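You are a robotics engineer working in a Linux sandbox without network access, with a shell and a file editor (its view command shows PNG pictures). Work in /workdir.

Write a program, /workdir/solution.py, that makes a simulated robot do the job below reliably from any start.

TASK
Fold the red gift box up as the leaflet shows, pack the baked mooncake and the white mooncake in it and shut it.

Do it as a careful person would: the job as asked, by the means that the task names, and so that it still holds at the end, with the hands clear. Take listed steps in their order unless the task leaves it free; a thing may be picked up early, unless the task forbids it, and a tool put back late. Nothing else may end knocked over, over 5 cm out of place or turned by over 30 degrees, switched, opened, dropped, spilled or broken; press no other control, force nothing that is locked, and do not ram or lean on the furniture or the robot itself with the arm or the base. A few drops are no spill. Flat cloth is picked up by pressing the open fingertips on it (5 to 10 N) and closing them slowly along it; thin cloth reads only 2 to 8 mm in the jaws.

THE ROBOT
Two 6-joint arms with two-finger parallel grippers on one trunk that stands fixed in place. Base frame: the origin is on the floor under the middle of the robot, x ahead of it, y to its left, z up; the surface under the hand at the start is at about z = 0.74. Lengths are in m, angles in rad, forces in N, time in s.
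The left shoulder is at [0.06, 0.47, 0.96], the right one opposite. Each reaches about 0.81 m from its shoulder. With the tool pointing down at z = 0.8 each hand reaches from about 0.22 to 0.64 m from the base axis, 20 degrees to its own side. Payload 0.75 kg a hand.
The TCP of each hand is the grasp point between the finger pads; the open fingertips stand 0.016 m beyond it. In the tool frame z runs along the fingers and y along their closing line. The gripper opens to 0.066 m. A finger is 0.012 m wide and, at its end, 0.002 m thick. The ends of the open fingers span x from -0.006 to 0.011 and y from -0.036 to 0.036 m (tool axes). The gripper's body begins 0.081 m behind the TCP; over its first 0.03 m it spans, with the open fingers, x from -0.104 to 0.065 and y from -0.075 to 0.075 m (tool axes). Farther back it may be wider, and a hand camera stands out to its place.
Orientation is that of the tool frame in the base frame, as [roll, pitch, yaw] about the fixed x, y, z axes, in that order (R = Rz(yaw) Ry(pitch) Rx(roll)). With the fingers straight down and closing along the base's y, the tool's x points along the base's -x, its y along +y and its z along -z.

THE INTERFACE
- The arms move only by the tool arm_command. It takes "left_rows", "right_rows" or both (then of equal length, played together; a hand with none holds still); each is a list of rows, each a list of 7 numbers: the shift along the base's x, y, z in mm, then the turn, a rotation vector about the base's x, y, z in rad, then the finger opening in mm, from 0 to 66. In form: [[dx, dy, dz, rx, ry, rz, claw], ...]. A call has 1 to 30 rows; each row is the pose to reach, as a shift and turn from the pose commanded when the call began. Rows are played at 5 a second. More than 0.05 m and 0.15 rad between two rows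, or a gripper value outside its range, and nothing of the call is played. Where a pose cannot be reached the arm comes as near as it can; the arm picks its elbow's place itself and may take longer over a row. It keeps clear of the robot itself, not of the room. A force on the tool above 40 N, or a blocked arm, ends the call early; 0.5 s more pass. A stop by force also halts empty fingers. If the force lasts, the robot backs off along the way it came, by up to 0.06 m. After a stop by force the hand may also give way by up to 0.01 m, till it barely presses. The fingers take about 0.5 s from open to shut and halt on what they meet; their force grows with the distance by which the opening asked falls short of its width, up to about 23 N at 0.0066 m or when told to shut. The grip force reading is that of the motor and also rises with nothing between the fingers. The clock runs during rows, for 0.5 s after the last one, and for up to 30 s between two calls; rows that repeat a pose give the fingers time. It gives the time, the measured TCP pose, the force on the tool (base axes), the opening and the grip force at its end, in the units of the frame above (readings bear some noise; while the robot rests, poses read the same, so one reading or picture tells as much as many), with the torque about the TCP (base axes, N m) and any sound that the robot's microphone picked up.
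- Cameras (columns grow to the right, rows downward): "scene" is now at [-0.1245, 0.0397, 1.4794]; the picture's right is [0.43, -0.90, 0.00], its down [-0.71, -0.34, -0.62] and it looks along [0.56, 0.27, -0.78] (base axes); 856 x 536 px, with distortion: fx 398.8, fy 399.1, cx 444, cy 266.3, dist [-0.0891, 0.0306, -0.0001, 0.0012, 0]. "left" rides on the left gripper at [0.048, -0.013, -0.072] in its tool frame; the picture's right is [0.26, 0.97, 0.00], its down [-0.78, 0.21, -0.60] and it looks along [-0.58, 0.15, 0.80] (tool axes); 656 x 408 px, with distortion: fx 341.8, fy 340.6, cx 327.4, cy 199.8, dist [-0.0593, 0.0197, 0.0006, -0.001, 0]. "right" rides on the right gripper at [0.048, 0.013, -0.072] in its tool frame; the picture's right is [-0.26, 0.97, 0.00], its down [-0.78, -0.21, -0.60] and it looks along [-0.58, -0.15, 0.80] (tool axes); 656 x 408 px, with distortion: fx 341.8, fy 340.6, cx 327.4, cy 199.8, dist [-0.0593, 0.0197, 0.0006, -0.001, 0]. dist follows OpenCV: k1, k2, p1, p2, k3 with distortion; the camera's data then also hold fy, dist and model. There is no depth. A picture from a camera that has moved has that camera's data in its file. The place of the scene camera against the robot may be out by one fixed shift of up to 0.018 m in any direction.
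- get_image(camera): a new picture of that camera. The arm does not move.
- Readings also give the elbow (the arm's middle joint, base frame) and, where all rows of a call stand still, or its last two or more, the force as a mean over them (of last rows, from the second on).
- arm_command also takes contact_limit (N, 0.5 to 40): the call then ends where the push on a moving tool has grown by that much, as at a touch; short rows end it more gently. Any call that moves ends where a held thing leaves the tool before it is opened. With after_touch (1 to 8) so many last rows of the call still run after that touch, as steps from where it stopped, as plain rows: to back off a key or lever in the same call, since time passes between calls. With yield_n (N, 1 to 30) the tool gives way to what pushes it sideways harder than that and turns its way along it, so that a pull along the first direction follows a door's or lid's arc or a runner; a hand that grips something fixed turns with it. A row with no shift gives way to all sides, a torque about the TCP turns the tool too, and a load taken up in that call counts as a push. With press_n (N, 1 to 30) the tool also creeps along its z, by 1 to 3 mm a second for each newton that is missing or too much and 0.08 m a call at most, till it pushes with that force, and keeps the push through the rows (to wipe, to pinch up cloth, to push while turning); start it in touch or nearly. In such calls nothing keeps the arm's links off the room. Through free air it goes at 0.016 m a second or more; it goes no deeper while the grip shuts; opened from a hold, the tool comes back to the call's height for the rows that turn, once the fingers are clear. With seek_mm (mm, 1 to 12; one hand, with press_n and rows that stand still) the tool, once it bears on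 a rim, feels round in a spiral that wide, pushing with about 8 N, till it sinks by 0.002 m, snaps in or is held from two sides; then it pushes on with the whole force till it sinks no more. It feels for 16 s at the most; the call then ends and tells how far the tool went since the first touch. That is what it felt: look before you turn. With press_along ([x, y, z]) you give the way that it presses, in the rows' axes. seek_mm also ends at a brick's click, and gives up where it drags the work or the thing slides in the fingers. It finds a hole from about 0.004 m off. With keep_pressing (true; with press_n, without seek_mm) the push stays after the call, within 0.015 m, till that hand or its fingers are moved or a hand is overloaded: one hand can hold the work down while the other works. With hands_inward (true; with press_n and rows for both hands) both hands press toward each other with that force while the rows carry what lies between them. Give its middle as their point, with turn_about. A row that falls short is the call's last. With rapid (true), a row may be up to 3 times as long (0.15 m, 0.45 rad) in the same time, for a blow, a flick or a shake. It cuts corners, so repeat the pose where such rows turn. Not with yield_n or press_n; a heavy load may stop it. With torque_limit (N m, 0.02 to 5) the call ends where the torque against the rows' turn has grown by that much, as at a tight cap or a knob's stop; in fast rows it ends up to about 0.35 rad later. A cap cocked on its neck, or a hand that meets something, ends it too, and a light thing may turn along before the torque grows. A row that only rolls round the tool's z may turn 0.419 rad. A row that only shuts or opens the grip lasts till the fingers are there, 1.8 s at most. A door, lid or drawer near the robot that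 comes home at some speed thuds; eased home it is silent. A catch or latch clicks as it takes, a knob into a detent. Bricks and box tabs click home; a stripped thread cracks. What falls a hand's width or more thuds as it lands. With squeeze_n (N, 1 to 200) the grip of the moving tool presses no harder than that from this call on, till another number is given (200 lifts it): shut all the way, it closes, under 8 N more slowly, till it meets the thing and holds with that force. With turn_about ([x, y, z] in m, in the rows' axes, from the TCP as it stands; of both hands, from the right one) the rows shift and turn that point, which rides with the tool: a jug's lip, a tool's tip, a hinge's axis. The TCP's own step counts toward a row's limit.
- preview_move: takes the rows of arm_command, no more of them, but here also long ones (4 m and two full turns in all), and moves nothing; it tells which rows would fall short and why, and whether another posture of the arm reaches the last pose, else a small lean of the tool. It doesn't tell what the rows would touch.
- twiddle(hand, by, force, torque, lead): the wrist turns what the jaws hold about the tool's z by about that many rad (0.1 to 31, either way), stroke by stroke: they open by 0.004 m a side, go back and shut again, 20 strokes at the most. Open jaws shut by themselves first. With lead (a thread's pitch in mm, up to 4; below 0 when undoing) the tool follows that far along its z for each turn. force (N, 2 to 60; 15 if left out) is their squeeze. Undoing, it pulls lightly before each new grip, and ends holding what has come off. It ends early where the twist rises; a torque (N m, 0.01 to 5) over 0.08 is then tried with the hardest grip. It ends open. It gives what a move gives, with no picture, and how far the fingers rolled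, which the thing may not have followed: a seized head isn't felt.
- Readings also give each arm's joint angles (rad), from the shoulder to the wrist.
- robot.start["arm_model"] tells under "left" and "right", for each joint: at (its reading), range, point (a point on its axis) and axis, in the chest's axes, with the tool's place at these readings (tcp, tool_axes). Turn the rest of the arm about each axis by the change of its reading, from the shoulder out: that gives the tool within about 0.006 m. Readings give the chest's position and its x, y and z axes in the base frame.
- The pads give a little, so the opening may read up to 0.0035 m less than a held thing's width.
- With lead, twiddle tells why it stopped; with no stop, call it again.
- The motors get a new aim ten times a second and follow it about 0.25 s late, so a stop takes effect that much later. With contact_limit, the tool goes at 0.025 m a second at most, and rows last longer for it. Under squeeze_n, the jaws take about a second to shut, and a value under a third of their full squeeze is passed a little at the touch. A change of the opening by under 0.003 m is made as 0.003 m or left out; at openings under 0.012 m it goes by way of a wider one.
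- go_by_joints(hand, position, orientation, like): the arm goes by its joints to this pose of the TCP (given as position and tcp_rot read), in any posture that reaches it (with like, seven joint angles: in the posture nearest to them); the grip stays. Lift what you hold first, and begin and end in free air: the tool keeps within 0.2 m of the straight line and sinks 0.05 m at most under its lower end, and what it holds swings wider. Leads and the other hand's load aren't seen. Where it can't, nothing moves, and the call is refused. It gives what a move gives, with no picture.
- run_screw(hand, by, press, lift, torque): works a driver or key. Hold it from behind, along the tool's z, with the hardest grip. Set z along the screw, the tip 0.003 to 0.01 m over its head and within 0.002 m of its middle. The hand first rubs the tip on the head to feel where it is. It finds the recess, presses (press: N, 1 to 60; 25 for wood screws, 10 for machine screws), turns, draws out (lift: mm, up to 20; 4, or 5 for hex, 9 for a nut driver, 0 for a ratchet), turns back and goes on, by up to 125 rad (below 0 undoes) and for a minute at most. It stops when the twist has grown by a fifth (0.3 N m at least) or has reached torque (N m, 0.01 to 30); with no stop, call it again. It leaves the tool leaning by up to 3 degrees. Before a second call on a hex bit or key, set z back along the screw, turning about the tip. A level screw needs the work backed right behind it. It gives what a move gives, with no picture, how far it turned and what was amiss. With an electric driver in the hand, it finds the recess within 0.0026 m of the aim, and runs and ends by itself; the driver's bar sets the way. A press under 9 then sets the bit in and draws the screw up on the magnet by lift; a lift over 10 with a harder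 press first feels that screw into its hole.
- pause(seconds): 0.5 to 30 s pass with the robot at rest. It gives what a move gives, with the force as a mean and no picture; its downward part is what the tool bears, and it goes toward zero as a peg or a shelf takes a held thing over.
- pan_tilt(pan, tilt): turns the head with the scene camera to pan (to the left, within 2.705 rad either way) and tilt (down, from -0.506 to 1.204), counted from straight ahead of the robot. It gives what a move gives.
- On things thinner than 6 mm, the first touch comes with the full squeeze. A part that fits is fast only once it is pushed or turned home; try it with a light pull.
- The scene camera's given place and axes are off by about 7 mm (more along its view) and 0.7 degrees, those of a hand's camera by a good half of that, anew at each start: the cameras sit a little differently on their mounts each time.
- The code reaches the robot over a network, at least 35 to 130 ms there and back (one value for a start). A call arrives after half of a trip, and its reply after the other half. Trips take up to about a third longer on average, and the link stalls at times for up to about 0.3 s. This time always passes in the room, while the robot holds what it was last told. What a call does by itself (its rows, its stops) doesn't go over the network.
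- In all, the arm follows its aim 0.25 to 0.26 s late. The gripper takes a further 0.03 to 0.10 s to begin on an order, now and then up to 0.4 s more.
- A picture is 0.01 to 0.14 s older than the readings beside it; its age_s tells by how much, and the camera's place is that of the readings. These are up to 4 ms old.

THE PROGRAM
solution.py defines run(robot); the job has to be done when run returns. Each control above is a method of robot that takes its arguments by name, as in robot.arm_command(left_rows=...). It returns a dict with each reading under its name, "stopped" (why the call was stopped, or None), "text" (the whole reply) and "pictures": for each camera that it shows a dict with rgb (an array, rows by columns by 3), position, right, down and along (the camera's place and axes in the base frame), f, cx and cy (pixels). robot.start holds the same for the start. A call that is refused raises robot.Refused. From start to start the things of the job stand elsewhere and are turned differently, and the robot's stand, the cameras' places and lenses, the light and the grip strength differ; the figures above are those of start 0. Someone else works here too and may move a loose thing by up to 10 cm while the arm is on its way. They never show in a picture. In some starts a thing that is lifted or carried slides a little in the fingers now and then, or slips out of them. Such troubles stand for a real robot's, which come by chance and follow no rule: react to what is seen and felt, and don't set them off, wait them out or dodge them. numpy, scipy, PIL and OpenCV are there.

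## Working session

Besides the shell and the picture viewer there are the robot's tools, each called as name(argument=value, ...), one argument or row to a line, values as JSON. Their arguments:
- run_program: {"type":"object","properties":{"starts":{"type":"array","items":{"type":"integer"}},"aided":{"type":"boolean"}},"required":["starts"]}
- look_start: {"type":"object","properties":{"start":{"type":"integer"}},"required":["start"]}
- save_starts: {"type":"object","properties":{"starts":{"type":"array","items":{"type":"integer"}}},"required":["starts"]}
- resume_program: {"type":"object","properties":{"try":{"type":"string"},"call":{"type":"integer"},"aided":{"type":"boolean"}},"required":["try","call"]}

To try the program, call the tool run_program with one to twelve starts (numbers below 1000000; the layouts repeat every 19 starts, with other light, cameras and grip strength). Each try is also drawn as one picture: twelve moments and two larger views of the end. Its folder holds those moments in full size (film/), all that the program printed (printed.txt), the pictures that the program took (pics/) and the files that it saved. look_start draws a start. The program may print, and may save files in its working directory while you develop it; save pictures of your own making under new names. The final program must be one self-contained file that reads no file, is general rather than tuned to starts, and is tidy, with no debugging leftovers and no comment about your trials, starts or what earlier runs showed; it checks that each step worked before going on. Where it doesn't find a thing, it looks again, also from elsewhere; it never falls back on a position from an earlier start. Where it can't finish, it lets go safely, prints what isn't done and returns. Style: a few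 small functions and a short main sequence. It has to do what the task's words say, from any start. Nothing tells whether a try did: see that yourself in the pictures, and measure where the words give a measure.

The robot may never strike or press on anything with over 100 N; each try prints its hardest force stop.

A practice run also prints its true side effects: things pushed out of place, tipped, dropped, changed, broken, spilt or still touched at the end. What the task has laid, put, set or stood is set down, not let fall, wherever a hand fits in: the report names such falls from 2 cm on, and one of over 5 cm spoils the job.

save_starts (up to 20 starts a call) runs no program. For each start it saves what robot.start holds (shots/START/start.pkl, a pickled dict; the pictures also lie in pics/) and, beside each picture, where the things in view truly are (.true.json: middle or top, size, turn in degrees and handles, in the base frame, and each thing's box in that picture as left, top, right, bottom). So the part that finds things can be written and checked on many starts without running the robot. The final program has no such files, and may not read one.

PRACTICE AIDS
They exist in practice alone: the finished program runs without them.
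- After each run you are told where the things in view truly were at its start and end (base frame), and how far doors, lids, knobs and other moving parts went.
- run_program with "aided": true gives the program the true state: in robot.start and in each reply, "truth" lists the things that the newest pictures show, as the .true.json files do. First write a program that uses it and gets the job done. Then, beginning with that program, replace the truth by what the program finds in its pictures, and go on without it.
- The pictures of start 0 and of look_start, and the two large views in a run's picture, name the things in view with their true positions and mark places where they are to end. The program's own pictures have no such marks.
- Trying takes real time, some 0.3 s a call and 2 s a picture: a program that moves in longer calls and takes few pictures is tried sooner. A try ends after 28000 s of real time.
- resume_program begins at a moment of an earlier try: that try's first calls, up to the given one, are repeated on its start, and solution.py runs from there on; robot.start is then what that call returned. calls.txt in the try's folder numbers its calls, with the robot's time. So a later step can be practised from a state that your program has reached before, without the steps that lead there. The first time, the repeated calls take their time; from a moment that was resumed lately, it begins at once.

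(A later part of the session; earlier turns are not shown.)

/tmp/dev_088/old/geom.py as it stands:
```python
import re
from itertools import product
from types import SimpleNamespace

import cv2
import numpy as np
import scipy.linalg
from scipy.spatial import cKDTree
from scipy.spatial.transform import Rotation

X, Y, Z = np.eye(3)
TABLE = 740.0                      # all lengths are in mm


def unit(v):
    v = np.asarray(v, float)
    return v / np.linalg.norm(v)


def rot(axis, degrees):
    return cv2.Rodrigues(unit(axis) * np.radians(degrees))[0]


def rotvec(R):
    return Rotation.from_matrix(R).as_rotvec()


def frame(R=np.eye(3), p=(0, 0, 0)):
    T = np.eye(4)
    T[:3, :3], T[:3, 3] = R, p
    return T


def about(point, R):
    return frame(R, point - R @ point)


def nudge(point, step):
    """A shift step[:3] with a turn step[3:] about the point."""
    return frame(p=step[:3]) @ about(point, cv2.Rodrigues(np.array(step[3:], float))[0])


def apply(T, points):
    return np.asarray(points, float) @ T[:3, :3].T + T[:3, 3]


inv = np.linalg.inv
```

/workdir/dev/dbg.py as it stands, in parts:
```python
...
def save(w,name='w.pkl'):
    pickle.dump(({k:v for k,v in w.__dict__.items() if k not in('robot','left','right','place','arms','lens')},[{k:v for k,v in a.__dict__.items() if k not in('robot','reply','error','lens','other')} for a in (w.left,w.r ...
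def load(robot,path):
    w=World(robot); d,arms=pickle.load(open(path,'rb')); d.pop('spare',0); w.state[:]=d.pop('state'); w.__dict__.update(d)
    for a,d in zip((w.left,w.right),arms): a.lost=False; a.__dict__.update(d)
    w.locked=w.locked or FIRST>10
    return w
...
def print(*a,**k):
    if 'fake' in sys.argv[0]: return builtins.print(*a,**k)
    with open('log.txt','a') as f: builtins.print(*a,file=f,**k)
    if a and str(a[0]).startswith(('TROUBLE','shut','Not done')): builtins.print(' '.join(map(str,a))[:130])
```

```bash
cd /workdir; python3 - <<'E'
from PIL import Image
import glob
fs=sorted(glob.glob('runs/101_start34/film/*.png')); print([f[-9:] for f in fs])
ims=[Image.open(f) for f in fs]
W,H=ims[0].size
cr=[im.crop((int(W*.15),0,int(W*.75),int(H*.5))) for im in ims]
w,h=cr[0].size
M=Image.new('RGB',(w*3,h*4))
for i,c in enumerate(cr): M.paste(c,((i%3)*w,(i//3)*h))
M.save('/tmp/m.png'); print(M.size)
E
grep -E "^==|drag|shove \[|haul|TROUBLE" runs/101_start34/log.txt | cut -c1-75 | head -60
```

```text
['00_0s.png', '1_77s.png', '_220s.png', '_429s.png', '_716s.png', '1000s.png', '1470s.png', '1977s.png', '2361s.png', '2758s.png', '3398s.png', '3800s.png']
(1152, 800)
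== 0 get_bearings t=1 cpu 1 wall 1
== 1 lay_out t=63 cpu 8 wall 66
   drag [-37.  51.] to [378. 218.] miss [ 4. -9.] yaw -74 -80 l touch -0.9 
   drag [158.  65.] to [540. 274.] miss [-34. -26.] yaw -80 -92 l touch -0.
   drag [16. 40.] to [522. 288.] miss [-14. -21.] yaw -92 -97 l touch -1.1 
   drag [5. 7.] to [513. 274.] miss [-4. -6.] yaw -97 -97 l touch -1.3 lag 
   drag [4. 6.] to [513. 274.] miss [-2. -7.] yaw -97 -97 l touch -1.4 lag 
   drag [2. 7.] to [513. 274.] miss [-3. -6.] yaw -97 -97 l touch -1.6 lag 
   drag [3. 6.] to [513. 274.] miss [-3. -6.] yaw -97 -97 l touch -1.4 lag 
   drag [3. 6.] to [513. 274.] miss [-4. -5.] yaw -97 -97 l touch -1.4 lag 
   drag [4. 5.] to [513. 274.] miss [-4. -6.] yaw -97 -97 l touch -1.2 lag 
   drag [4. 6.] to [513. 274.] miss [-3. -5.] yaw -97 -97 l touch -1.3 lag 
   drag [3. 5.] to [513. 274.] miss [-2. -6.] yaw -97 -97 l touch -1.3 lag 
   drag [2. 6.] to [513. 274.] miss [-3. -4.] yaw -97 -97 l touch -1.4 lag 
   drag [3. 4.] to [513. 274.] miss [-3. -5.] yaw -97 -97 l touch -1.3 lag 
   drag [3. 5.] to [513. 274.] miss [-3. -5.] yaw -97 -97 l touch -1.2 lag 
   drag [3. 5.] to [513. 274.] miss [-3. -4.] yaw -97 -97 l touch -1.2 lag 
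   drag [3. 4.] to [513. 274.] miss [-3. -5.] yaw -97 -97 l touch -1.1 lag 
   drag [3. 5.] to [513. 274.] miss [-3. -4.] yaw -97 -97 l touch -1.6 lag 
   drag [3. 4.] to [513. 274.] miss [-3. -4.] yaw -97 -97 l touch -1.4 lag 
   drag [3. 4.] to [513. 274.] miss [-3. -5.] yaw -97 -97 l touch -1.0 lag 
   drag [3. 5.] to [513. 274.] miss [-2. -4.] yaw -97 -97 l touch -1.2 lag 
   drag [2. 4.] to [513. 274.] miss [-3. -4.] yaw -97 -97 l touch -1.3 lag 
   drag [3. 4.] to [513. 274.] miss [-3. -4.] yaw -97 -97 l touch -1.3 lag 
   drag [3. 4.] to [513. 274.] miss [-4. -4.] yaw -97 -97 l touch -1.0 lag 
   drag [4. 4.] to [513. 274.] miss [-3. -4.] yaw -97 -97 l touch -1.0 lag 
   drag [3. 4.] to [513. 274.] miss [-2. -5.] yaw -97 -97 l touch -1.0 lag 
   drag [11. 19.] to [522. 288.] miss [-4. -8.] yaw -97 -100 l touch -1.3 l
   shove [ -77. -138.] 20 to [518. 238.] miss [ -2. -14.] yaw -80 -82 l tou
   drag [15. 50.] to [531. 274.] miss [ -4. -16.] yaw -82 -94 l touch -0.7 
   drag [-5. 30.] to [522. 288.] miss [-2. -8.] yaw -94 -100 l touch -1.5 l
   shove [ -77. -138.] 20 to [520. 238.] miss [ -3. -12.] yaw -80 -82 l tou
TROUBLE lay_out () the box does not slide |  box [530. 219. 741.] -83 t0
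   drag [13. 49.] to [531. 274.] miss [ -4. -14.] yaw -83 -94 l touch -0.7 
   drag [-5. 28.] to [522. 288.] miss [-2. -6.] yaw -94 -100 l touch -1.4 l
   shove [ -77. -138.] 20 to [521. 239.] miss [  2. -13.] yaw -80 -83 l tou
   drag [-1. 48.] to [522. 274.] miss [  0. -15.] yaw -83 -93 l touch -1.0 
   drag [-0. 29.] to [522. 288.] miss [-3. -5.] yaw -93 -101 l touch -1.5 l
   shove [ -77. -138.] 20 to [518. 241.] miss [  5. -16.] yaw -81 -83 l tou
   drag [ 9. 49.] to [531. 274.] miss [ -3. -15.] yaw -83 -94 l touch -1.4 
   drag [-6. 29.] to [522. 288.] miss [-1. -8.] yaw -94 -100 l touch -1.0 l
   shove [ -77. -138.] 20 to [521. 238.] miss [-2. -9.] yaw -80 -84 l touch
   drag [12. 45.] to [531. 274.] miss [ -3. -15.] yaw -84 -95 l touch -1.1 
   drag [-6. 29.] to [522. 288.] miss [-1. -7.] yaw -95 -100 l touch -0.8 l
   shove [ -77. -138.] 20 to [521. 239.] miss [-1. -9.] yaw -80 -84 l touch
   drag [11. 44.] to [531. 274.] miss [ -2. -15.] yaw -84 -95 l touch -0.8 
   drag [-7. 29.] to [522. 288.] miss [-4. -6.] yaw -95 -100 l touch -1.1 l
   shove [ -77. -138.] 20 to [517. 240.] miss [  3. -15.] yaw -80 -83 l tou
   drag [10. 49.] to [531. 274.] miss [ -3. -14.] yaw -83 -95 l touch -1.0 
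   drag [-6. 28.] to [522. 288.] miss [-0. -9.] yaw -95 -100 l touch -1.1 l
   shove [ -77. -138.] 20 to [522. 237.] miss [-2. -9.] yaw -80 -84 l touch
   drag [ 2. 45.] to [522. 274.] miss [ -1. -14.] yaw -84 -93 l touch -0.8 
   drag [ 1. 28.] to [522. 288.] miss [-3. -3.] yaw -93 -101 l touch -1.4 l
   shove [ -77. -138.] 20 to [519. 243.] miss [  3. -15.] yaw -81 -84 l tou
   drag [ 9. 46.] to [531. 274.] miss [ -0. -18.] yaw -84 -94 l touch -1.3 
   drag [-9. 32.] to [522. 288.] miss [-3. -8.] yaw -94 -100 l touch -1.1 l
   shove [ -77. -138.] 20 to [519. 238.] miss [-2. -8.] yaw -80 -84 l touch
   drag [14. 44.] to [531. 274.] miss [ -3. -15.] yaw -84 -93 l touch -1.0 
   drag [-6. 29.] to [522. 288.] miss [-1. -8.] yaw -93 -100 l touch -1.3 l
   shove [ -77. -138.] 20 to [521. 238.] miss [-3. -9.] yaw -80 -84 l touch
```

View /tmp/m.png

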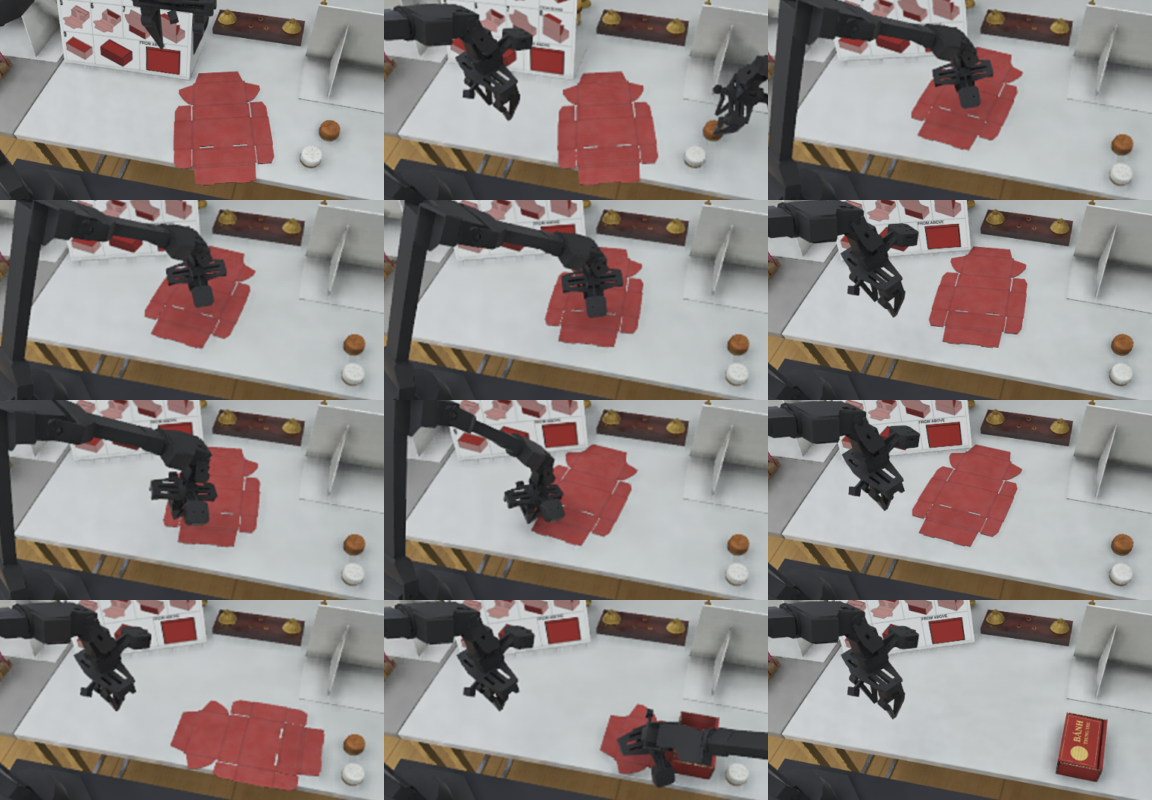

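```bash
cd /workdir; cat dev/fake.py | head -60; python3 - <<'E'
import glob,pickle,numpy as np,cv2
by={}
for d in sorted(glob.glob('runs/09[3-9]_start*')+glob.glob('runs/10*_start*')):
    k=int(d.split('start')[1])%19
    fs=sorted(glob.glob(d+'/pic0*.pkl'))
    if fs and 'front ' in open(d+'/log.txt').read()[:3000]: by[k]=fs[0]
t=[]
for k in sorted(by):
    p,pose=pickle.load(open(by[k],'rb')); im=cv2.resize(p['rgb'][...,::-1],(328,204)); cv2.putText(im,str(k),(5,25),0,0.8,(0,255,255),2); t.append(im)
while len(t)%4: t.append(t[0]*0)
cv2.imwrite('/tmp/m.png',np.vstack([np.hstack(t[i:i+4]) for i in range(0,len(t),4)]))
E
```

```text
"""A kinematic stand-in for the robot, for checking plans offline."""
import pickle,sys,numpy as np,time
sys.path.insert(0,'/workdir'); import solution as S
from scipy.spatial.transform import Rotation
class Fake:
    Refused=RuntimeError
    def __init__(s,start=16):
        s.start=pickle.load(open(f'/workdir/shots/{start}/start.pkl','rb')); s.r=dict(s.start); s.t=0; s.n=0
    def sync(s,w):
        s.w=w
    def out(s,side,T,gap=None):
        q=S.joints(side,T); q=q+S.give(side,q,np.zeros(3)); T=S.chain(side,q)[0]
        s.r[side+'_position']=list(T[:3,3]/1000); s.r[side+'_tcp_rot']=list(Rotation.from_matrix(T[:3,:3]).as_euler('xyz'))
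        s.r[side+'_joint angles']=np.insert(q*(np.array([-1,1,1,-1,1,-1]) if side=='left' else 1),2,0)
        if gap is not None: s.r[side+"_finger_gap"]=(55 if gap==42 else 52 if gap==0 and s.soft else 8.6 if gap==0 and s.wall else gap)/1000
        s.n+=1; return dict(s.r,stopped=None)
    def go_by_joints(s,hand,position,orientation,like=None):
        s.t+=3; return s.out(hand,S.frame(Rotation.from_euler('xyz',orientation).as_matrix(),np.array(position)*1000))
    soft=wall=False
    def arm_command(s,left_rows=None,right_rows=None,**o):
        s.wall=o.get('squeeze_n')==12
        s.soft=o.get('squeeze_n',4 if s.soft else 0)==4
        s.r['heard']='click click' if o.get('squeeze_n')==8 else None
        for side,rows in (('left',left_rows),('right',right_rows)):
            if rows:
                p=np.zeros(7)
                for r in rows:
                    assert np.linalg.norm(np.array(r[:3])-p[:3])<50,(r,p)
                    assert (Rotation.from_rotvec(r[3:6])*Rotation.from_rotvec(p[3:6]).inv()).magnitude()<0.15,(r,p)
                    p=np.array(r)
                s.t+=len(rows)*0.2+0.6; res=s.out(side,getattr(s.w,side).command,rows[-1][6])
        return res
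    def get_image(s,camera): return s.start
    def pause(s,seconds): s.t+=seconds; return dict(s.r,time_s=s.t)
def offline(start=16):
    import json
    f=Fake(start); init=S.World.__init__
    def new(self,robot): init(self,robot); robot.sync(self)
    S.World.__init__=new
    def look(self,arm,*a,**k):
        f.n+=1; f.pics+=1; self.doubt={k:2 for k in self.doubt}; self.spread[24:,24:]=np.diag([1,1,1e-4])
        for n in a:
            if n.startswith('wing'): self.angles[n]=max(self.angles[n],96) if self.angles[n]>80 else self.angles[n]
        return True
    def survey(self,measure):
        P=json.load(open('/workdir/dev/trueposes.json'))[start]
        t={c['name']:c for c in json.load(open(f'/workdir/shots/{start}/pics/000_scene.true.json'))['things']}
        if not self.cakes and not self.packed:
            self.place[:]=P[0]*1000,P[1]*1000,P[2]; self.cakes={n:np.array([*t[n+' mooncake']['centre'][:2],.74])*1000 for n in S.CAKES}
        self.loosen(18,4); measure(self.left)
    f.pics=0
    S.World.look=look; S.World.survey=survey; S.Arm.view=lambda *a:None; S.DEBUGPIC=lambda *a:None; S.save=lambda *a:None
    S.search_cake=lambda v,b,around,r,l=0:around; S.table_front=lambda v:S.EDGES[start]; S.tstr=lambda o:''; S.rep=lambda *a:None
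    return f
if __name__=='__main__':
    f=offline(int(sys.argv[1]) if sys.argv[1:] else 16); t=time.time()
    if sys.argv[2:]: S.LAST=int(sys.argv[2])
    S.run(f); print('sim',f.t,'calls',f.n,'pics',f.pics,'cpu',time.time()-t)
```

View /tmp/m.png

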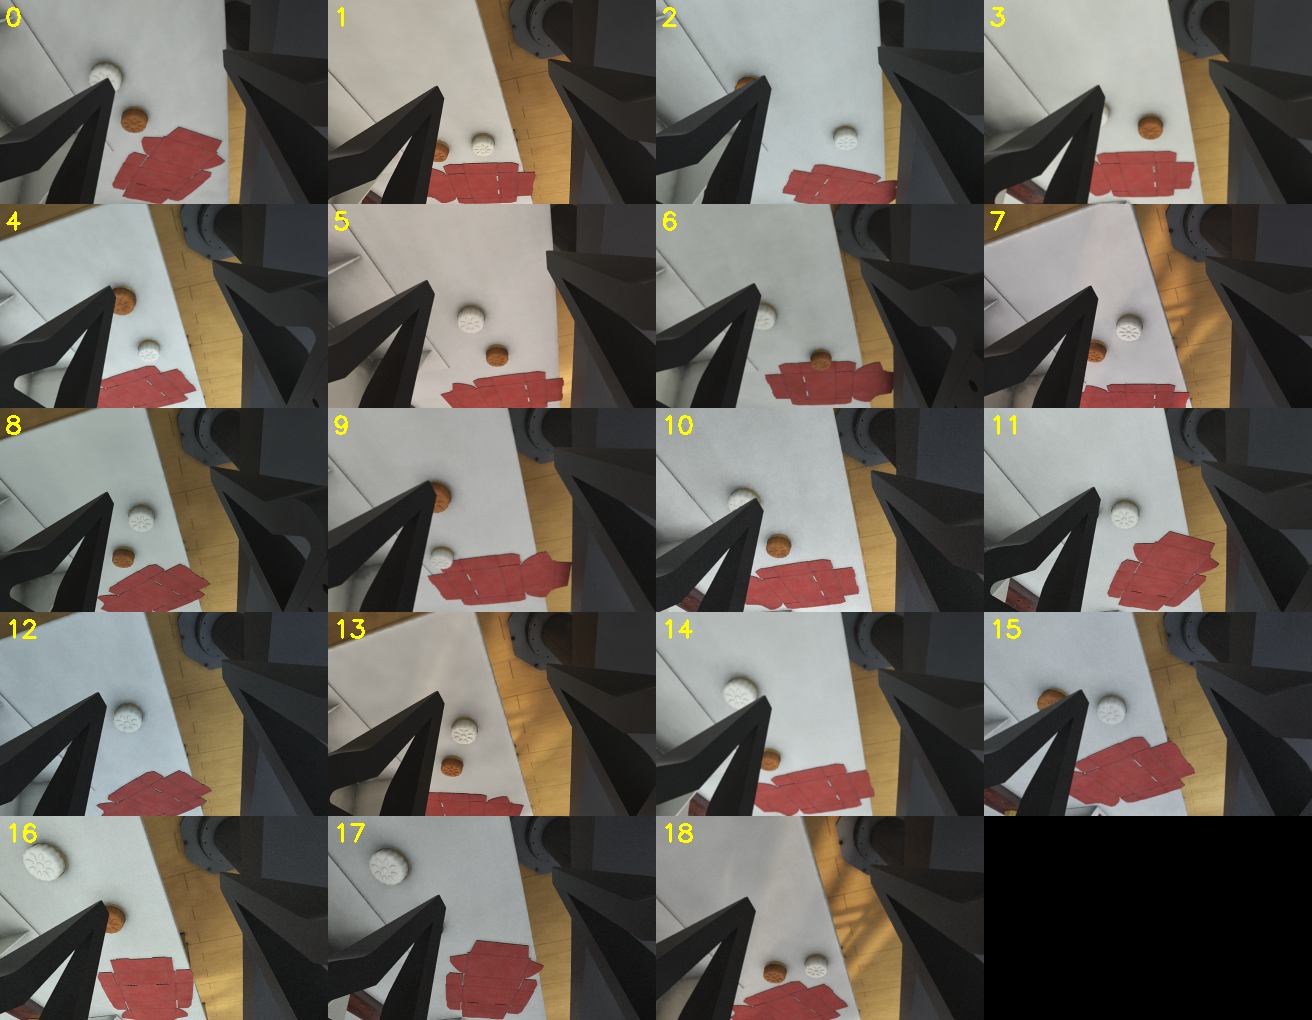

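```bash
cd /workdir; awk '/^== 13/,/^== 17/' runs/101_start24/log.txt | grep -E "^==|plan|haul" | cut -c1-160; grep -n "get_image" runs/101_start24/calls.txt | awk '{print}' | sed -n '1,3p'; python3 - <<'E'
import re,glob,json,cv2,numpy as np
L=open('/workdir/runs/101_start24/calls.txt').read().split('\n')
T={}
for l in L:
    m=re.match(r'\s*(\d+)\D+?([\d.]+) ?s',l)
    if m and 'get_image' in l: T[int(m[1])]=float(m[2])
sel=[n for n,t in T.items() if 1300<t<1470]
print([(n,T[n]) for n in sel])
t=[]
for n in sel:
    f=glob.glob(f'/workdir/runs/101_start24/pics/{n:03d}_*.png')
    if f:
        im=cv2.resize(cv2.imread(f[0]),(437,272)); cv2.putText(im,f'{T[n]:.0f} {f[0][-9:-4]}',(5,25),0,0.8,(0,255,255),2); t.append(im)
while len(t)%3: t.append(t[0]*0)
cv2.imwrite('/tmp/m.png',np.vstack([np.hstack(t[i:i+3]) for i in range(0,len(t),3)]))
E
```

```text
== 13 lift_edge flap t=1267 cpu 205 wall 1673
   haul l cost 0.14 grip 8.7 to [400. 129.] miss [ 4. -3.] yaw 0 wing-=14 box [408. 125. 742.] -1 t0
  plan  | l cost 0.13 tilt 2 az 90 cam -180
== 14 crease wing+ t=1321 cpu 211 wall 1725
   haul l cost 0.77 grip 8.7 to [387. -14.] miss [ 3. -4.] yaw -1  box [391. -19. 742.] -1 t0
  plan  | l cost 0.43 tilt 22 az 64 cam -87 | r cost 0.79 tilt 40 az -142 cam 38
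== 15 crease wing- t=1400 cpu 219 wall 1801
   haul r cost 0.06 grip 8.7 to [405. -70.] miss [-3. -0.] yaw 2  box [403. -74. 742.] 1 t0
  plan  | r cost 0.59 tilt 27 az -129 cam -82 | l cost 0.23 tilt 40 az 84 cam -96
== 16 crease flap t=1464 cpu 225 wall 1886
  plan  | l cost 0.20 tilt 27 az 42 cam 176 | r cost 0.87 tilt 40 az -94 cam 86
== 17 raise_back t=1505 cpu 230 wall 1931
4:4 5.1 s get_image
6:6 9.3 s get_image
8:8 11.3 s get_image
[(622, 1319.0), (625, 1325.5), (634, 1342.0), (638, 1356.7), (641, 1365.4), (653, 1392.0), (655, 1396.9), (659, 1406.7), (670, 1422.4), (673, 1434.3), (676, 1440.0), (688, 1461.6)]
```

View /tmp/m.png

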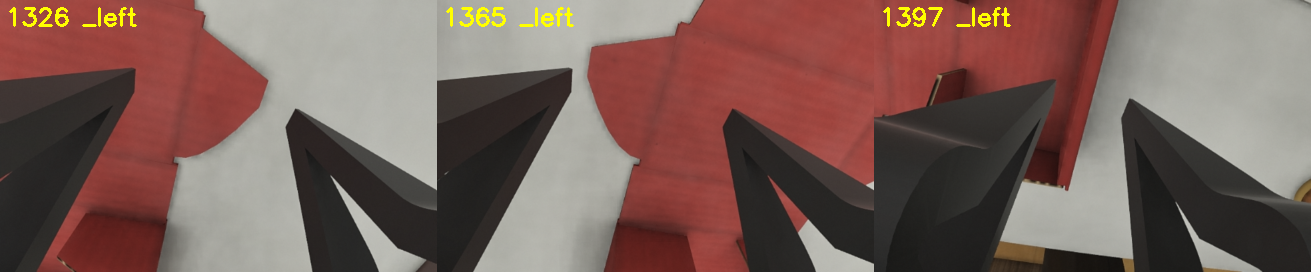

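```bash
cd /workdir; python3 - <<'E'
import re,glob,json,cv2,numpy as np
t=[]
for f in sorted(glob.glob('/workdir/runs/101_start24/pics/*.png')):
    n=int(f.split('/')[-1].split('_')[0])
    if 620<=n<=700:
        im=cv2.resize(cv2.imread(f),(328,204)); cv2.putText(im,f.split('/')[-1][:-4],(5,25),0,0.8,(0,255,255),2); t.append(im)
while len(t)%4: t.append(t[0]*0)
cv2.imwrite('/tmp/m.png',np.vstack([np.hstack(t[i:i+4]) for i in range(0,len(t),4)]))
E
cat dev/geom.py; sed -n 1,125p dev/arm.py
```

```text
import re
from contextlib import contextmanager, suppress
from itertools import product
from types import SimpleNamespace

import cv2
import numpy as np
import scipy.linalg
from scipy.spatial import cKDTree
from scipy.spatial.transform import Rotation

X, Y, Z = np.eye(3)
TABLE = 740.0                      # all lengths are in mm


def unit(v):
    v = np.asarray(v, float)
    return v / np.linalg.norm(v)


def rot(axis, degrees):
    return cv2.Rodrigues(unit(axis) * np.radians(degrees))[0]


def rotvec(R):
    return Rotation.from_matrix(R).as_rotvec()


def frame(R=np.eye(3), p=(0, 0, 0)):
    T = np.eye(4)
    T[:3, :3], T[:3, 3] = R, p
    return T


def about(point, R):
    return frame(R, point - R @ point)


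def nudge(point, step):
    """A shift step[:3] with a turn step[3:] about the point."""
    return frame(p=step[:3]) @ about(point, cv2.Rodrigues(np.array(step[3:], float))[0])


def apply(T, points):
    return np.asarray(points, float) @ T[:3, :3].T + T[:3, 3]


inv = np.linalg.inv

# ---------------------------------------------------------------- the arms
SHOULDER = {'left': np.array([60., 470, 960]), 'right': np.array([60., -470, 960])}
UPPER, FOREARM, HAND = np.array([59.55, 0, 300]), 300.0, 199.8
PLAY = np.array([4.8, 10.4, 7.8, 2, 2, 4]) / 1000          # rad that friction holds each joint back
GIVE = np.array([4, 2.6, 2.65, 11, 7, 20]) / 1000          # rad that it gives for each N m
DOWN = np.diag([-1., 1, -1])
TIP = np.array([3.7, 0, 16.3])                             # between the fingertips, in the tool's frame


class Trouble(Exception):
    """A step did not go as planned."""


def spin(axis, angle):
    return cv2.Rodrigues(axis * angle)[0]


def chain(side, q):
    """The tool's frame, and a point on each joint's axis and that axis."""
    waist = spin(Z, q[0])
    upper = waist @ spin(Y, q[1])
    fore = upper @ spin(Y, q[2])
    rolled = fore @ spin(Z, q[3])
    tool = rolled @ spin(Y, q[4]) @ spin(Z, q[5])
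    shoulder = SHOULDER[side]
    elbow = shoulder + upper @ UPPER
    wrist = elbow + fore[:, 2] * FOREARM
    return (frame(tool, wrist + tool[:, 2] * HAND), np.array([shoulder, shoulder, elbow, wrist, wrist, wrist]),
            np.array([Z, waist[:, 1], waist[:, 1], fore[:, 2], rolled[:, 1], tool[:, 2]]))


def joints(side, T):
    """The joint angles that put the tool there."""
    x, y, z = T[:3, 3] - T[:3, 2] * HAND - SHOULDER[side]
    upper, offset, out = np.linalg.norm(UPPER), np.arctan2(UPPER[0], UPPER[2]), np.hypot(x, y)
    bend = np.arccos(np.clip((out ** 2 + z ** 2 - upper ** 2 - FOREARM ** 2) / (2 * upper * FOREARM), -1, 1))
    q = [np.arctan2(y, x), np.arctan2(out, z) - np.arctan2(FOREARM * np.sin(bend), upper + FOREARM * np.cos(bend))
         - offset, bend + offset]
    M = (spin(Z, q[0]) @ spin(Y, q[1] + q[2])).T @ T[:3, :3]
    return np.array(q + [np.arctan2(M[1, 2], M[0, 2]), np.arccos(np.clip(M[2, 2], -1, 1)), np.arctan2(M[2, 1], -M[2, 0])])


def strain(side, T):
    """How near this pose takes the arm to its limits; from 1 on it is out of bounds."""
    _, shoulder, elbow, roll, pitch, turn = np.degrees(joints(side, T))
    return max((95 - elbow) / 55, (elbow - 120) / 40, (shoulder - 30) / 36, (abs(roll) - 70) / 60,
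               (45 - pitch) / 30, (pitch - 90) / 30, (abs(turn) - 120) / 45, 0)


def give(side, q, push):
    """How far the joints give under the arm's own weight and while the fingertips push with this force."""
    tool, points, axes = chain(side, q)
    torque = np.zeros(6)
    for force, place, count in ((-7.8 * Z, points[1:3].mean(0), 2), (-7.8 * Z, points[2:4].mean(0), 3),
                                (-8.8 * Z, apply(tool, (-10, 0, -110)), 6), (-push, apply(tool, TIP), 6)):
        torque[:count] += (axes * np.cross(place - points, force / 1000)).sum(1)[:count]
    return GIVE * torque


def wedging(side, A, B):
    """Fingertips that stick on their way from A to B: how hard the soft joints wedge them down, for each N of drag."""
    tool, points, axes = chain(side, joints(side, A))
    levers = np.cross(axes, apply(tool, TIP) - points)
    force = np.linalg.solve(levers.T * GIVE @ levers, apply(B, TIP) - apply(A, TIP))
    return -force[2] / np.linalg.norm(force[:2])


def between(side, A, B, share):
    """On the straight way from A to B, turned as the joints would turn it."""
    a, b = joints(side, A), joints(side, B)
    turn = rotvec(B[:3, :3] @ A[:3, :3].T)
    direct = np.linalg.norm(turn) < 0.3 and abs(a - b).max() < 1
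    R = spin(turn, share) @ A[:3, :3] if direct else chain(side, a + (b - a) * share)[0][:3, :3]
    return frame(R, A[:3, 3] + (B[:3, 3] - A[:3, 3]) * share)


def apart(A, B):
    """Distance and angle (degrees) between two frames."""
    return np.linalg.norm(A[:3, 3] - B[:3, 3]), np.degrees(np.linalg.norm(rotvec(A[:3, :3] @ B[:3, :3].T)))


def wrapped(angle):
    return (angle + np.pi) % (2 * np.pi) - np.pi


class Arm:
    """One arm, driven in true poses: its errors of reading, its sag and its friction are allowed for."""
    MIDDLE = np.array([400, 150, TABLE])

    def __init__(self, robot, side):
        self.robot, self.side = robot, side
        self.signs = np.array([-1, 1, 1, -1, 1, -1]) if side == 'left' else np.ones(6)
        self.error = np.zeros(12)          # of the six joints; shift and turn of the whole arm
        self.other = None                  # the other arm
        self.laden = False                 # whether it carries a cake
        self.lost = True                   # whether the pose that the robot was last told is in doubt
        self.lens = View(robot.start['pictures'][side])
        self.clicks = 0                    # heard while it moved
        self.take(robot.start)
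        self.mount, self.mount_seen = inv(self.lens.pose) @ self.read, False      # the tool in the camera's frame
        self.command, self.aim, self.gap = self.read, self.read, round(self.opening)
        self.lead, self.trim, self.push = np.zeros(6), np.zeros(3), np.zeros(3)

    def take(self, reply):
        self.read = frame(Rotation.from_euler('xyz', reply[self.side + '_tcp_rot']).as_matrix(),
                          np.array(reply[self.side + '_position']) * 1000)
        self.q = np.delete(reply[self.side + '_joint angles'], 2) * self.signs
        self.q[:3] = joints(self.side, self.read)[:3]
        self.opening = reply[self.side + '_finger_gap'] * 1000
        self.reply = reply

    def pose(self, error=None):
        error = self.error if error is None else error
        return nudge(self.MIDDLE, error[6:]) @ chain(self.side, self.q + error[:6])[0]

    def motors(self, T):
        return joints(self.side, inv(nudge(self.MIDDLE, self.error[6:])) @ T) - self.error[:6]

    def view(self):
        """A new picture of this hand's camera, with the camera where it truly is."""
        view = View(self.robot.get_image(camera=self.side)['pictures'][self.side])
        mount = None if self.mount_seen else fit_fingers(view, self.mount, self.opening)
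        if not self.mount_seen: print('mount',self.side,None if mount is None else (mount[:3,3]-self.mount[:3,3]))  #D
        if mount is not None:
```

View /tmp/m.png

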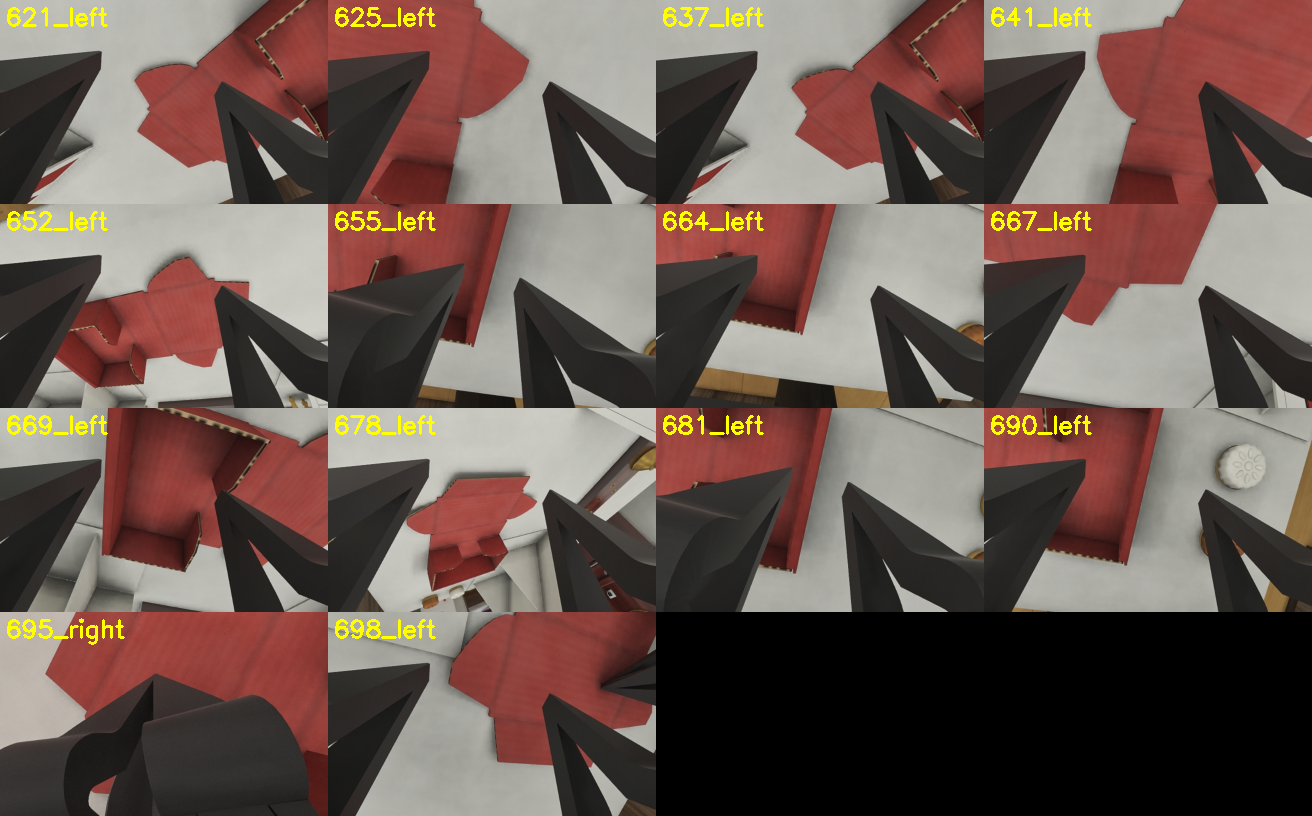

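```bash
cd /workdir; python3 - <<'E'
import re,glob,json,cv2,numpy as np
t=[]
for f in sorted(glob.glob('/workdir/runs/101_start24/pics/*.png')):
    n=int(f.split('/')[-1].split('_')[0])
    if 698<=n<=760:
        im=cv2.resize(cv2.imread(f),(437,272)); cv2.putText(im,f.split('/')[-1][:-4],(5,25),0,0.8,(0,255,255),2); t.append(im)
t=t[:9]
while len(t)%3: t.append(t[0]*0)
cv2.imwrite('/tmp/m.png',np.vstack([np.hstack(t[i:i+3]) for i in range(0,len(t),3)]))
E
sed -n 125,262p dev/arm.py
```

```text
        if mount is not None:
            self.mount, self.mount_seen = mount, True
        view.pose = self.pose() @ inv(self.mount)
        return view

    def bend_elbow(self):
        """A straight arm may fold the wrong way; swinging the hand in against the wrist's stop bends it the right way."""
        for _ in range(4):
            if self.reply[self.side + '_joint angles'][3] < 0.3:
                _, points, axes = chain(self.side, self.q)
                rows = {self.side + '_rows': [[0, 0, 0, *map(float, 0.07 * i * axes[1]), 66] for i in range(1, 6)]}
                self.take(self.robot.arm_command(**rows, turn_about=((points[4] - self.read[:3, 3]) / 1000).tolist()))

    def anchor(self, T):
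        """Go there by the joints, which also makes the commanded pose known."""
        q = self.motors(T)
        command = chain(self.side, q - give(self.side, q, np.zeros(3)))[0]
        self.take(self.robot.go_by_joints(
            hand=self.side, position=(command[:3, 3] / 1000).tolist(), like=np.insert(q * self.signs, 2, 0).tolist(),
            orientation=Rotation.from_matrix(command[:3, :3]).as_euler('xyz').tolist()))
        self.command, self.aim, self.lead, self.push, self.lost = command, T, np.zeros(6), np.zeros(3), False
        if self.reply['stopped'] or apart(T, self.pose())[0] > 25:
            raise Trouble(f'the {self.side} arm does not get to its aim')

    def rows(self, steps):
        """Rows for these (pose, opening, push) steps, which become the arm's aim."""
        start, before, rows = self.command, self.motors(self.aim), []
        for self.aim, self.gap, self.push in steps:
            last, q = self.command, self.motors(frame(p=self.trim) @ self.aim)
            self.lead = np.clip(self.lead + 10 * wrapped(self.motors(self.aim) - before), -PLAY, PLAY)
            before = self.motors(self.aim)
            self.command = chain(self.side, q + self.lead - give(self.side, q, self.push))[0]
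            count = int(max(np.divide(apart(last, self.command), (48, 8.2)))) + 1
            for T in (between(self.side, last, self.command, (i + 1) / count) for i in range(count)):
                rows.append([*map(float, T[:3, 3] - start[:3, 3]), *map(float, rotvec(T[:3, :3] @ start[:3, :3].T)),
                             float(np.clip(self.gap, 0, 66))])
        return rows

    def steps(self, path, pace):
        """The waypoints (pose[, opening[, push]]) cut into steps of at most pace mm."""
        steps, (A, a, f) = [], (self.aim, self.gap, self.push)
        for B, b, g in ((*point, None, None)[:3] for point in path):
            b, g = a if b is None else b, np.zeros(3) if g is None else g
            turn = sum(apart(between(self.side, A, B, i / 4), between(self.side, A, B, (i + 1) / 4))[1] for i in range(4))
            count = int(max(apart(A, B)[0] + np.linalg.norm(g - f), turn * max(pace / 6.5, 1.2), abs(b - a) / 2) / pace) + 1
            steps += [(between(self.side, A, B, s), a + (b - a) * s, f + (g - f) * s) for s in np.arange(1, count + 1) / count]
            A, a, f = B, b, g
        return steps

    def halted(self):
        self.command, self.aim, self.lead, self.push, self.lost = self.read, self.pose(), np.zeros(6), np.zeros(3), True

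    def play(self, steps, beside=None, **options):
        """One call with these steps, and those beside them for the other arm; gives why it stopped short, if it did."""
        rows = {arm.side + '_rows': arm.rows(own) for arm, own in ((self, steps), (self.other, beside)) if own}
        reply = self.robot.arm_command(**rows, **options)
        why = reply['stopped'] or 'out of reach' * ('out of reach' in reply['text'])
        if why: print('   STOP',self.side,why[:90],[np.array(reply[s+'_position'])*1000 for s in ('left','right')])  #D
        self.clicks += str(reply.get('heard')).count('click')
        for arm in (self, self.other):
            arm.take(reply)
            if why:
                arm.halted()
        return why

    def follow(self, path, pace=8, **options):
        steps, held = self.steps(path, pace), (self.other.aim, None, self.other.push)
        while steps:
            why = self.play(steps[:26], **options)
            if why and ('left the tool' not in why or self.laden or self.other.play(self.other.steps([held], 8))):
                raise Trouble(f'the {self.side} arm stopped short: {why}')
            steps = self.steps(steps[int(re.search(r'row (\d+)', why + ' row 26')[1]):], pace * 2) if why else steps[26:]

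    def go(self, T=None, gap=None, push=None, pace=30, **options):
        self.follow([(self.aim if T is None else T, gap, push)], pace, **options)

    def rise(self, height, gap=None):
        self.go(frame(p=Z * height) @ self.aim, gap, pace=min(30, height / 2))

    def insist(self, direction, most):
        """Push harder along this direction, with at most so many N, until the hand has got to its aim."""
        for _ in range(5):
            miss = (self.aim[:3, 3] - self.pose()[:3, 3]) @ direction
            more = min(0.9 * miss, most - self.push @ direction)
            if more < 1:
                break
            self.go(push=self.push + more * direction, pace=4)
        return miss

    def arrive(self):
        """In free air: make the commanded pose known again, if a stop has changed it."""
        if apart(self.aim, self.pose())[0] > 7 or self.lost: print('   arrive',self.side,(self.pose()-self.aim)[:3,3],self.trim,self.lost)  #D
        if self.lost or apart(self.aim, self.pose())[0] > 12:
            with suppress(self.robot.Refused):
                self.anchor(self.aim)

    def settle(self, within=0.7):
        """In free air: take out what is left between the aim and the pose."""
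        for _ in range(4):
            aim, miss = self.aim, self.aim[:3, 3] - self.pose()[:3, 3]
            if not within < np.linalg.norm(miss) < 8:
                break
            self.trim = np.clip(self.trim + 0.4 * miss, -4, 4)
            self.aim = self.pose()
            self.go(aim)


def lean(azimuth, tilt, heading):
    """A hand whose closing line heads that way when upright, leaning back toward the azimuth (all in degrees)."""
    return rot(rot(Z, azimuth) @ Y, tilt) @ rot(Z, heading - 90) @ DOWN


def fingertip(R, point, finger=0, gap=0):
    """The pose with this finger's tip (+1, -1; 0: between both) over the point and its lowest corner at that height."""
    corners = [(x, s * (gap / 2 + y), 0) for x in (-5, 5) for y in (0, 2) for s in ((finger,) if finger else (1, -1))]
    offset = R @ (TIP + Y * finger * gap / 2)
    offset[2] = ((TIP + corners) @ R[2]).min()
    return frame(R, point - offset)


def block(*spans):
    """Points on a grid that fills these (from, to) spans."""
    axes = [np.linspace(a, b, int(abs(b - a) / 16) + 2) for a, b in spans]
    return np.stack(np.meshgrid(*axes), -1).reshape(-1, 3)


BODY = np.vstack([block((-22, 22), (-75, 75), (-69, -100)), block((45, 65), (-25, 25), (-68, -100)),
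                  block((-108, -22), (-22, 22), (-89, -124)), block((-30, 30), (-32, 32), (-115, -215))])
FINGER = np.array([(x, y, TIP[2] - d) for d in np.arange(0, 85, 6) for x in (-1.3 - 0.345 * d, 3.7, 8.75 + 0.2 * d)
                   for y in (0.09 * d, 2 + 0.46 * d)])


def hull(T, gap, pad=0):
    """Points on the hand; its body may be padded."""
    body = BODY + pad * np.sign(BODY - (0, 0, -100))
    return apply(T, np.vstack([body] + [(FINGER + Y * gap / 2) * (1, s, 1) for s in (1, -1)]))
```

View /tmp/m.png

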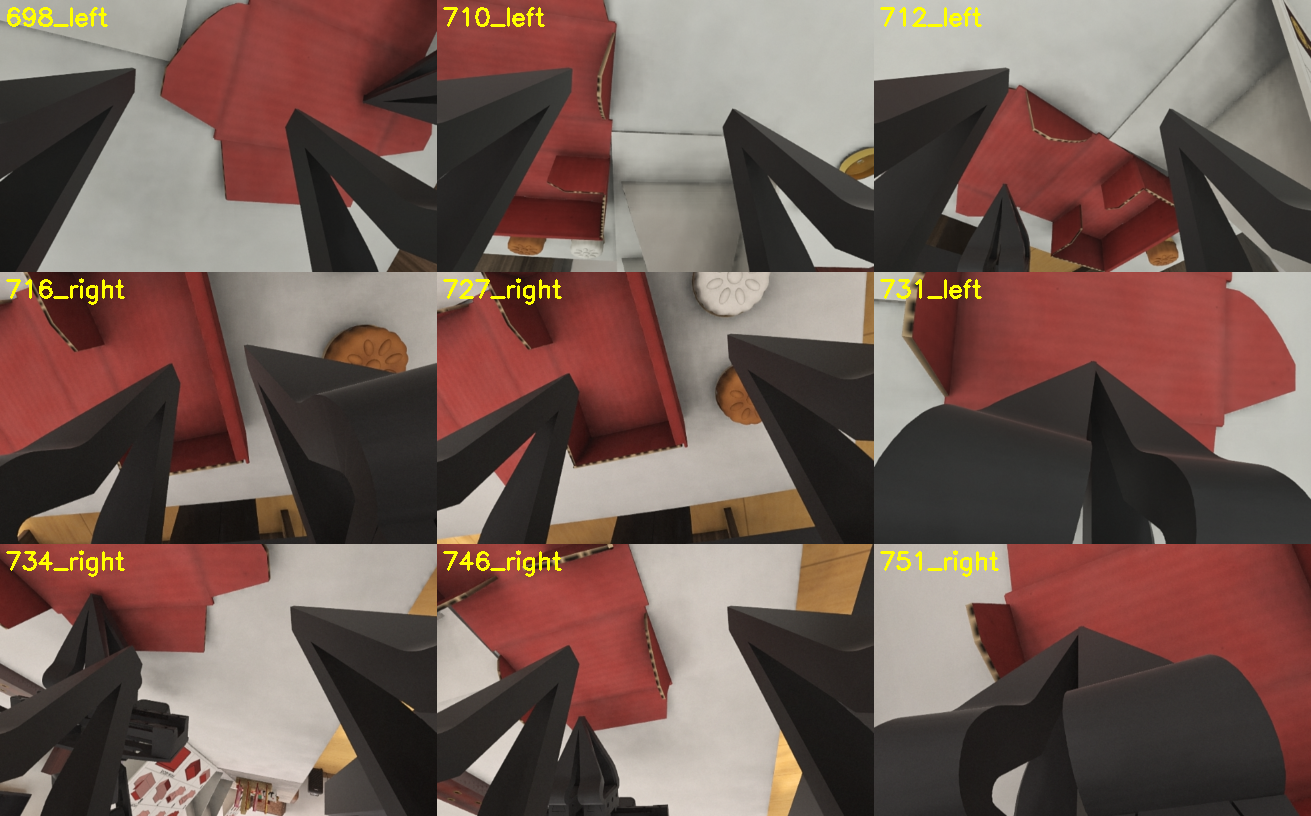

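```bash
cd /workdir; python3 - <<'E'
import cv2,glob
a=cv2.imread('runs/101_start24/pics/004_scene.png')[0:260,330:780]
a=cv2.resize(a,None,fx=3,fy=3,interpolation=cv2.INTER_CUBIC)
for x in range(350,780,50): cv2.putText(a,str(x),((x-330)*3,12),0,0.45,(255,0,0),1); cv2.line(a,((x-330)*3,0),((x-330)*3,20),(255,0,0))
for y in range(0,260,25): cv2.putText(a,str(y),(0,y*3),0,0.45,(255,0,0),1); cv2.line(a,(0,y*3),(30,y*3),(255,0,0))
cv2.imwrite('/tmp/m.png',a)
E
ls runs/101_start34/pics | head -12 | tr '\n' ' '
```

```text
000_left.json 000_left.png 000_right.json 000_right.png 000_scene.json 000_scene.png 005_scene.json 005_scene.png 007_left.json 007_left.png 010_left.json 010_left.png 
```

View /tmp/m.png

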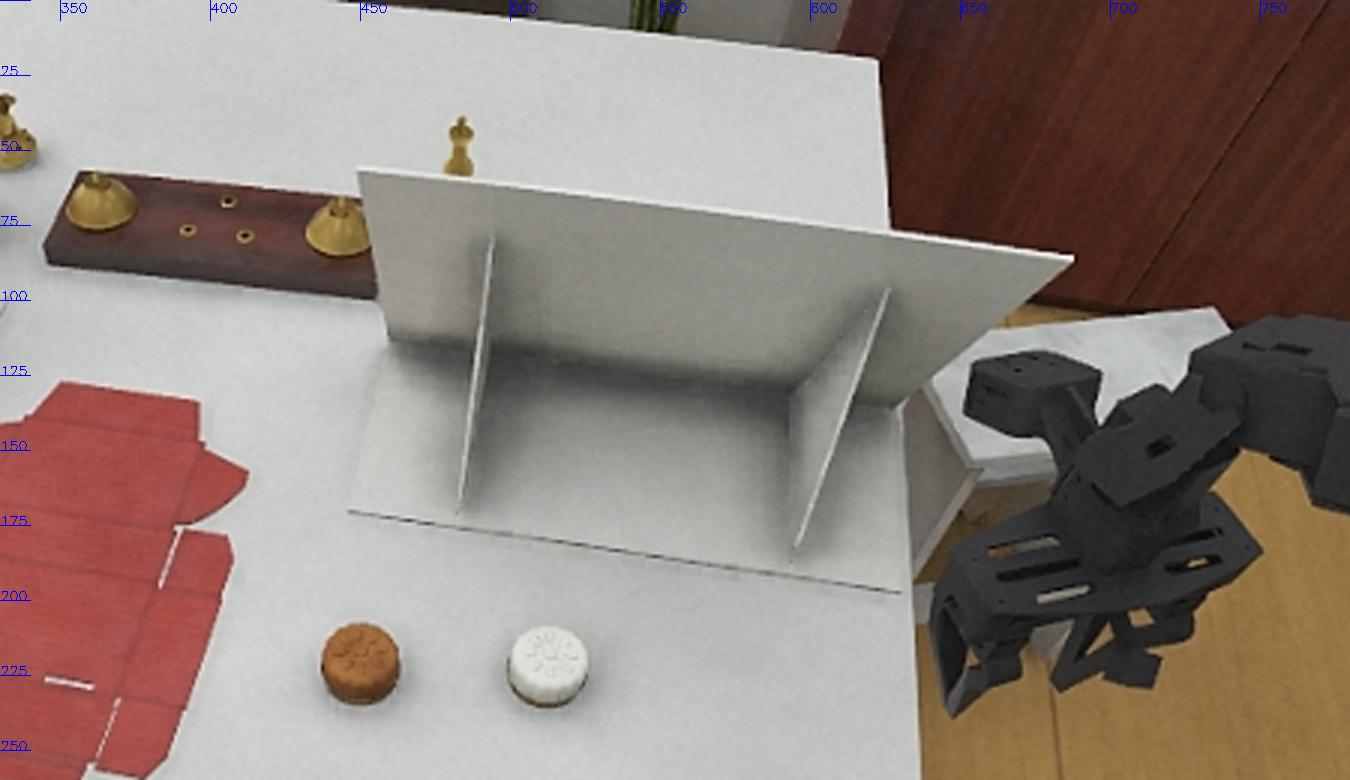

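```bash
cd /workdir; python3 - <<'E'
import json,numpy as np,cv2
c=json.load(open('runs/101_start24/pics/004_scene.json'))
R=np.array([c['right'],c['down'],c['along']]); p=np.array(c['position'])*1000
K=np.array([[c['f'],0,c['cx']],[0,c['fy'],c['cy']],[0,0,1]])
def hit(u,v,ax,val):
    x,y=cv2.undistortPoints(np.array([[[330+u/3,v/3]]],float),K,np.array(c['dist']))[0,0]; d=np.array([x,y,1])@R
    return (p+d*(val-p[ax])/d[ax]).round()
print('foot',hit(348,512,2,742),hit(900,592,2,742),'board foot',hit(388,338,2,742),hit(897,405,2,742))
print('top',hit(358,170,2,1005),hit(1075,258,2,1005))
a=hit(458,515,2,742); b=hit(793,560,2,742); print('strut tips',a,b)
print('strut tops',hit(888,290,1,b[1]),'x',hit(492,240,1,a[1]))
print('table right',hit(918,700,2,740),hit(890,200,2,740),'far',hit(876,60,2,740))
print('tray',hit(47,262,2,740),hit(375,298,2,740))
E
```

```text
foot [503. 123. 742.] [ 503. -306.  742.] board foot [705. 124. 742.] [ 709. -314.  742.]
top [ 549.  126. 1005.] [ 554. -311. 1005.]
strut tips [515.  38. 742.] [ 519. -223.  742.]
strut tops [ 583. -223.  944.] x [526.  38. 983.]
table right [ 407. -315.  740.] [ 999. -325.  740.] far [1249. -325.  740.]
tray [757. 451. 740.] [757. 144. 740.]
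```

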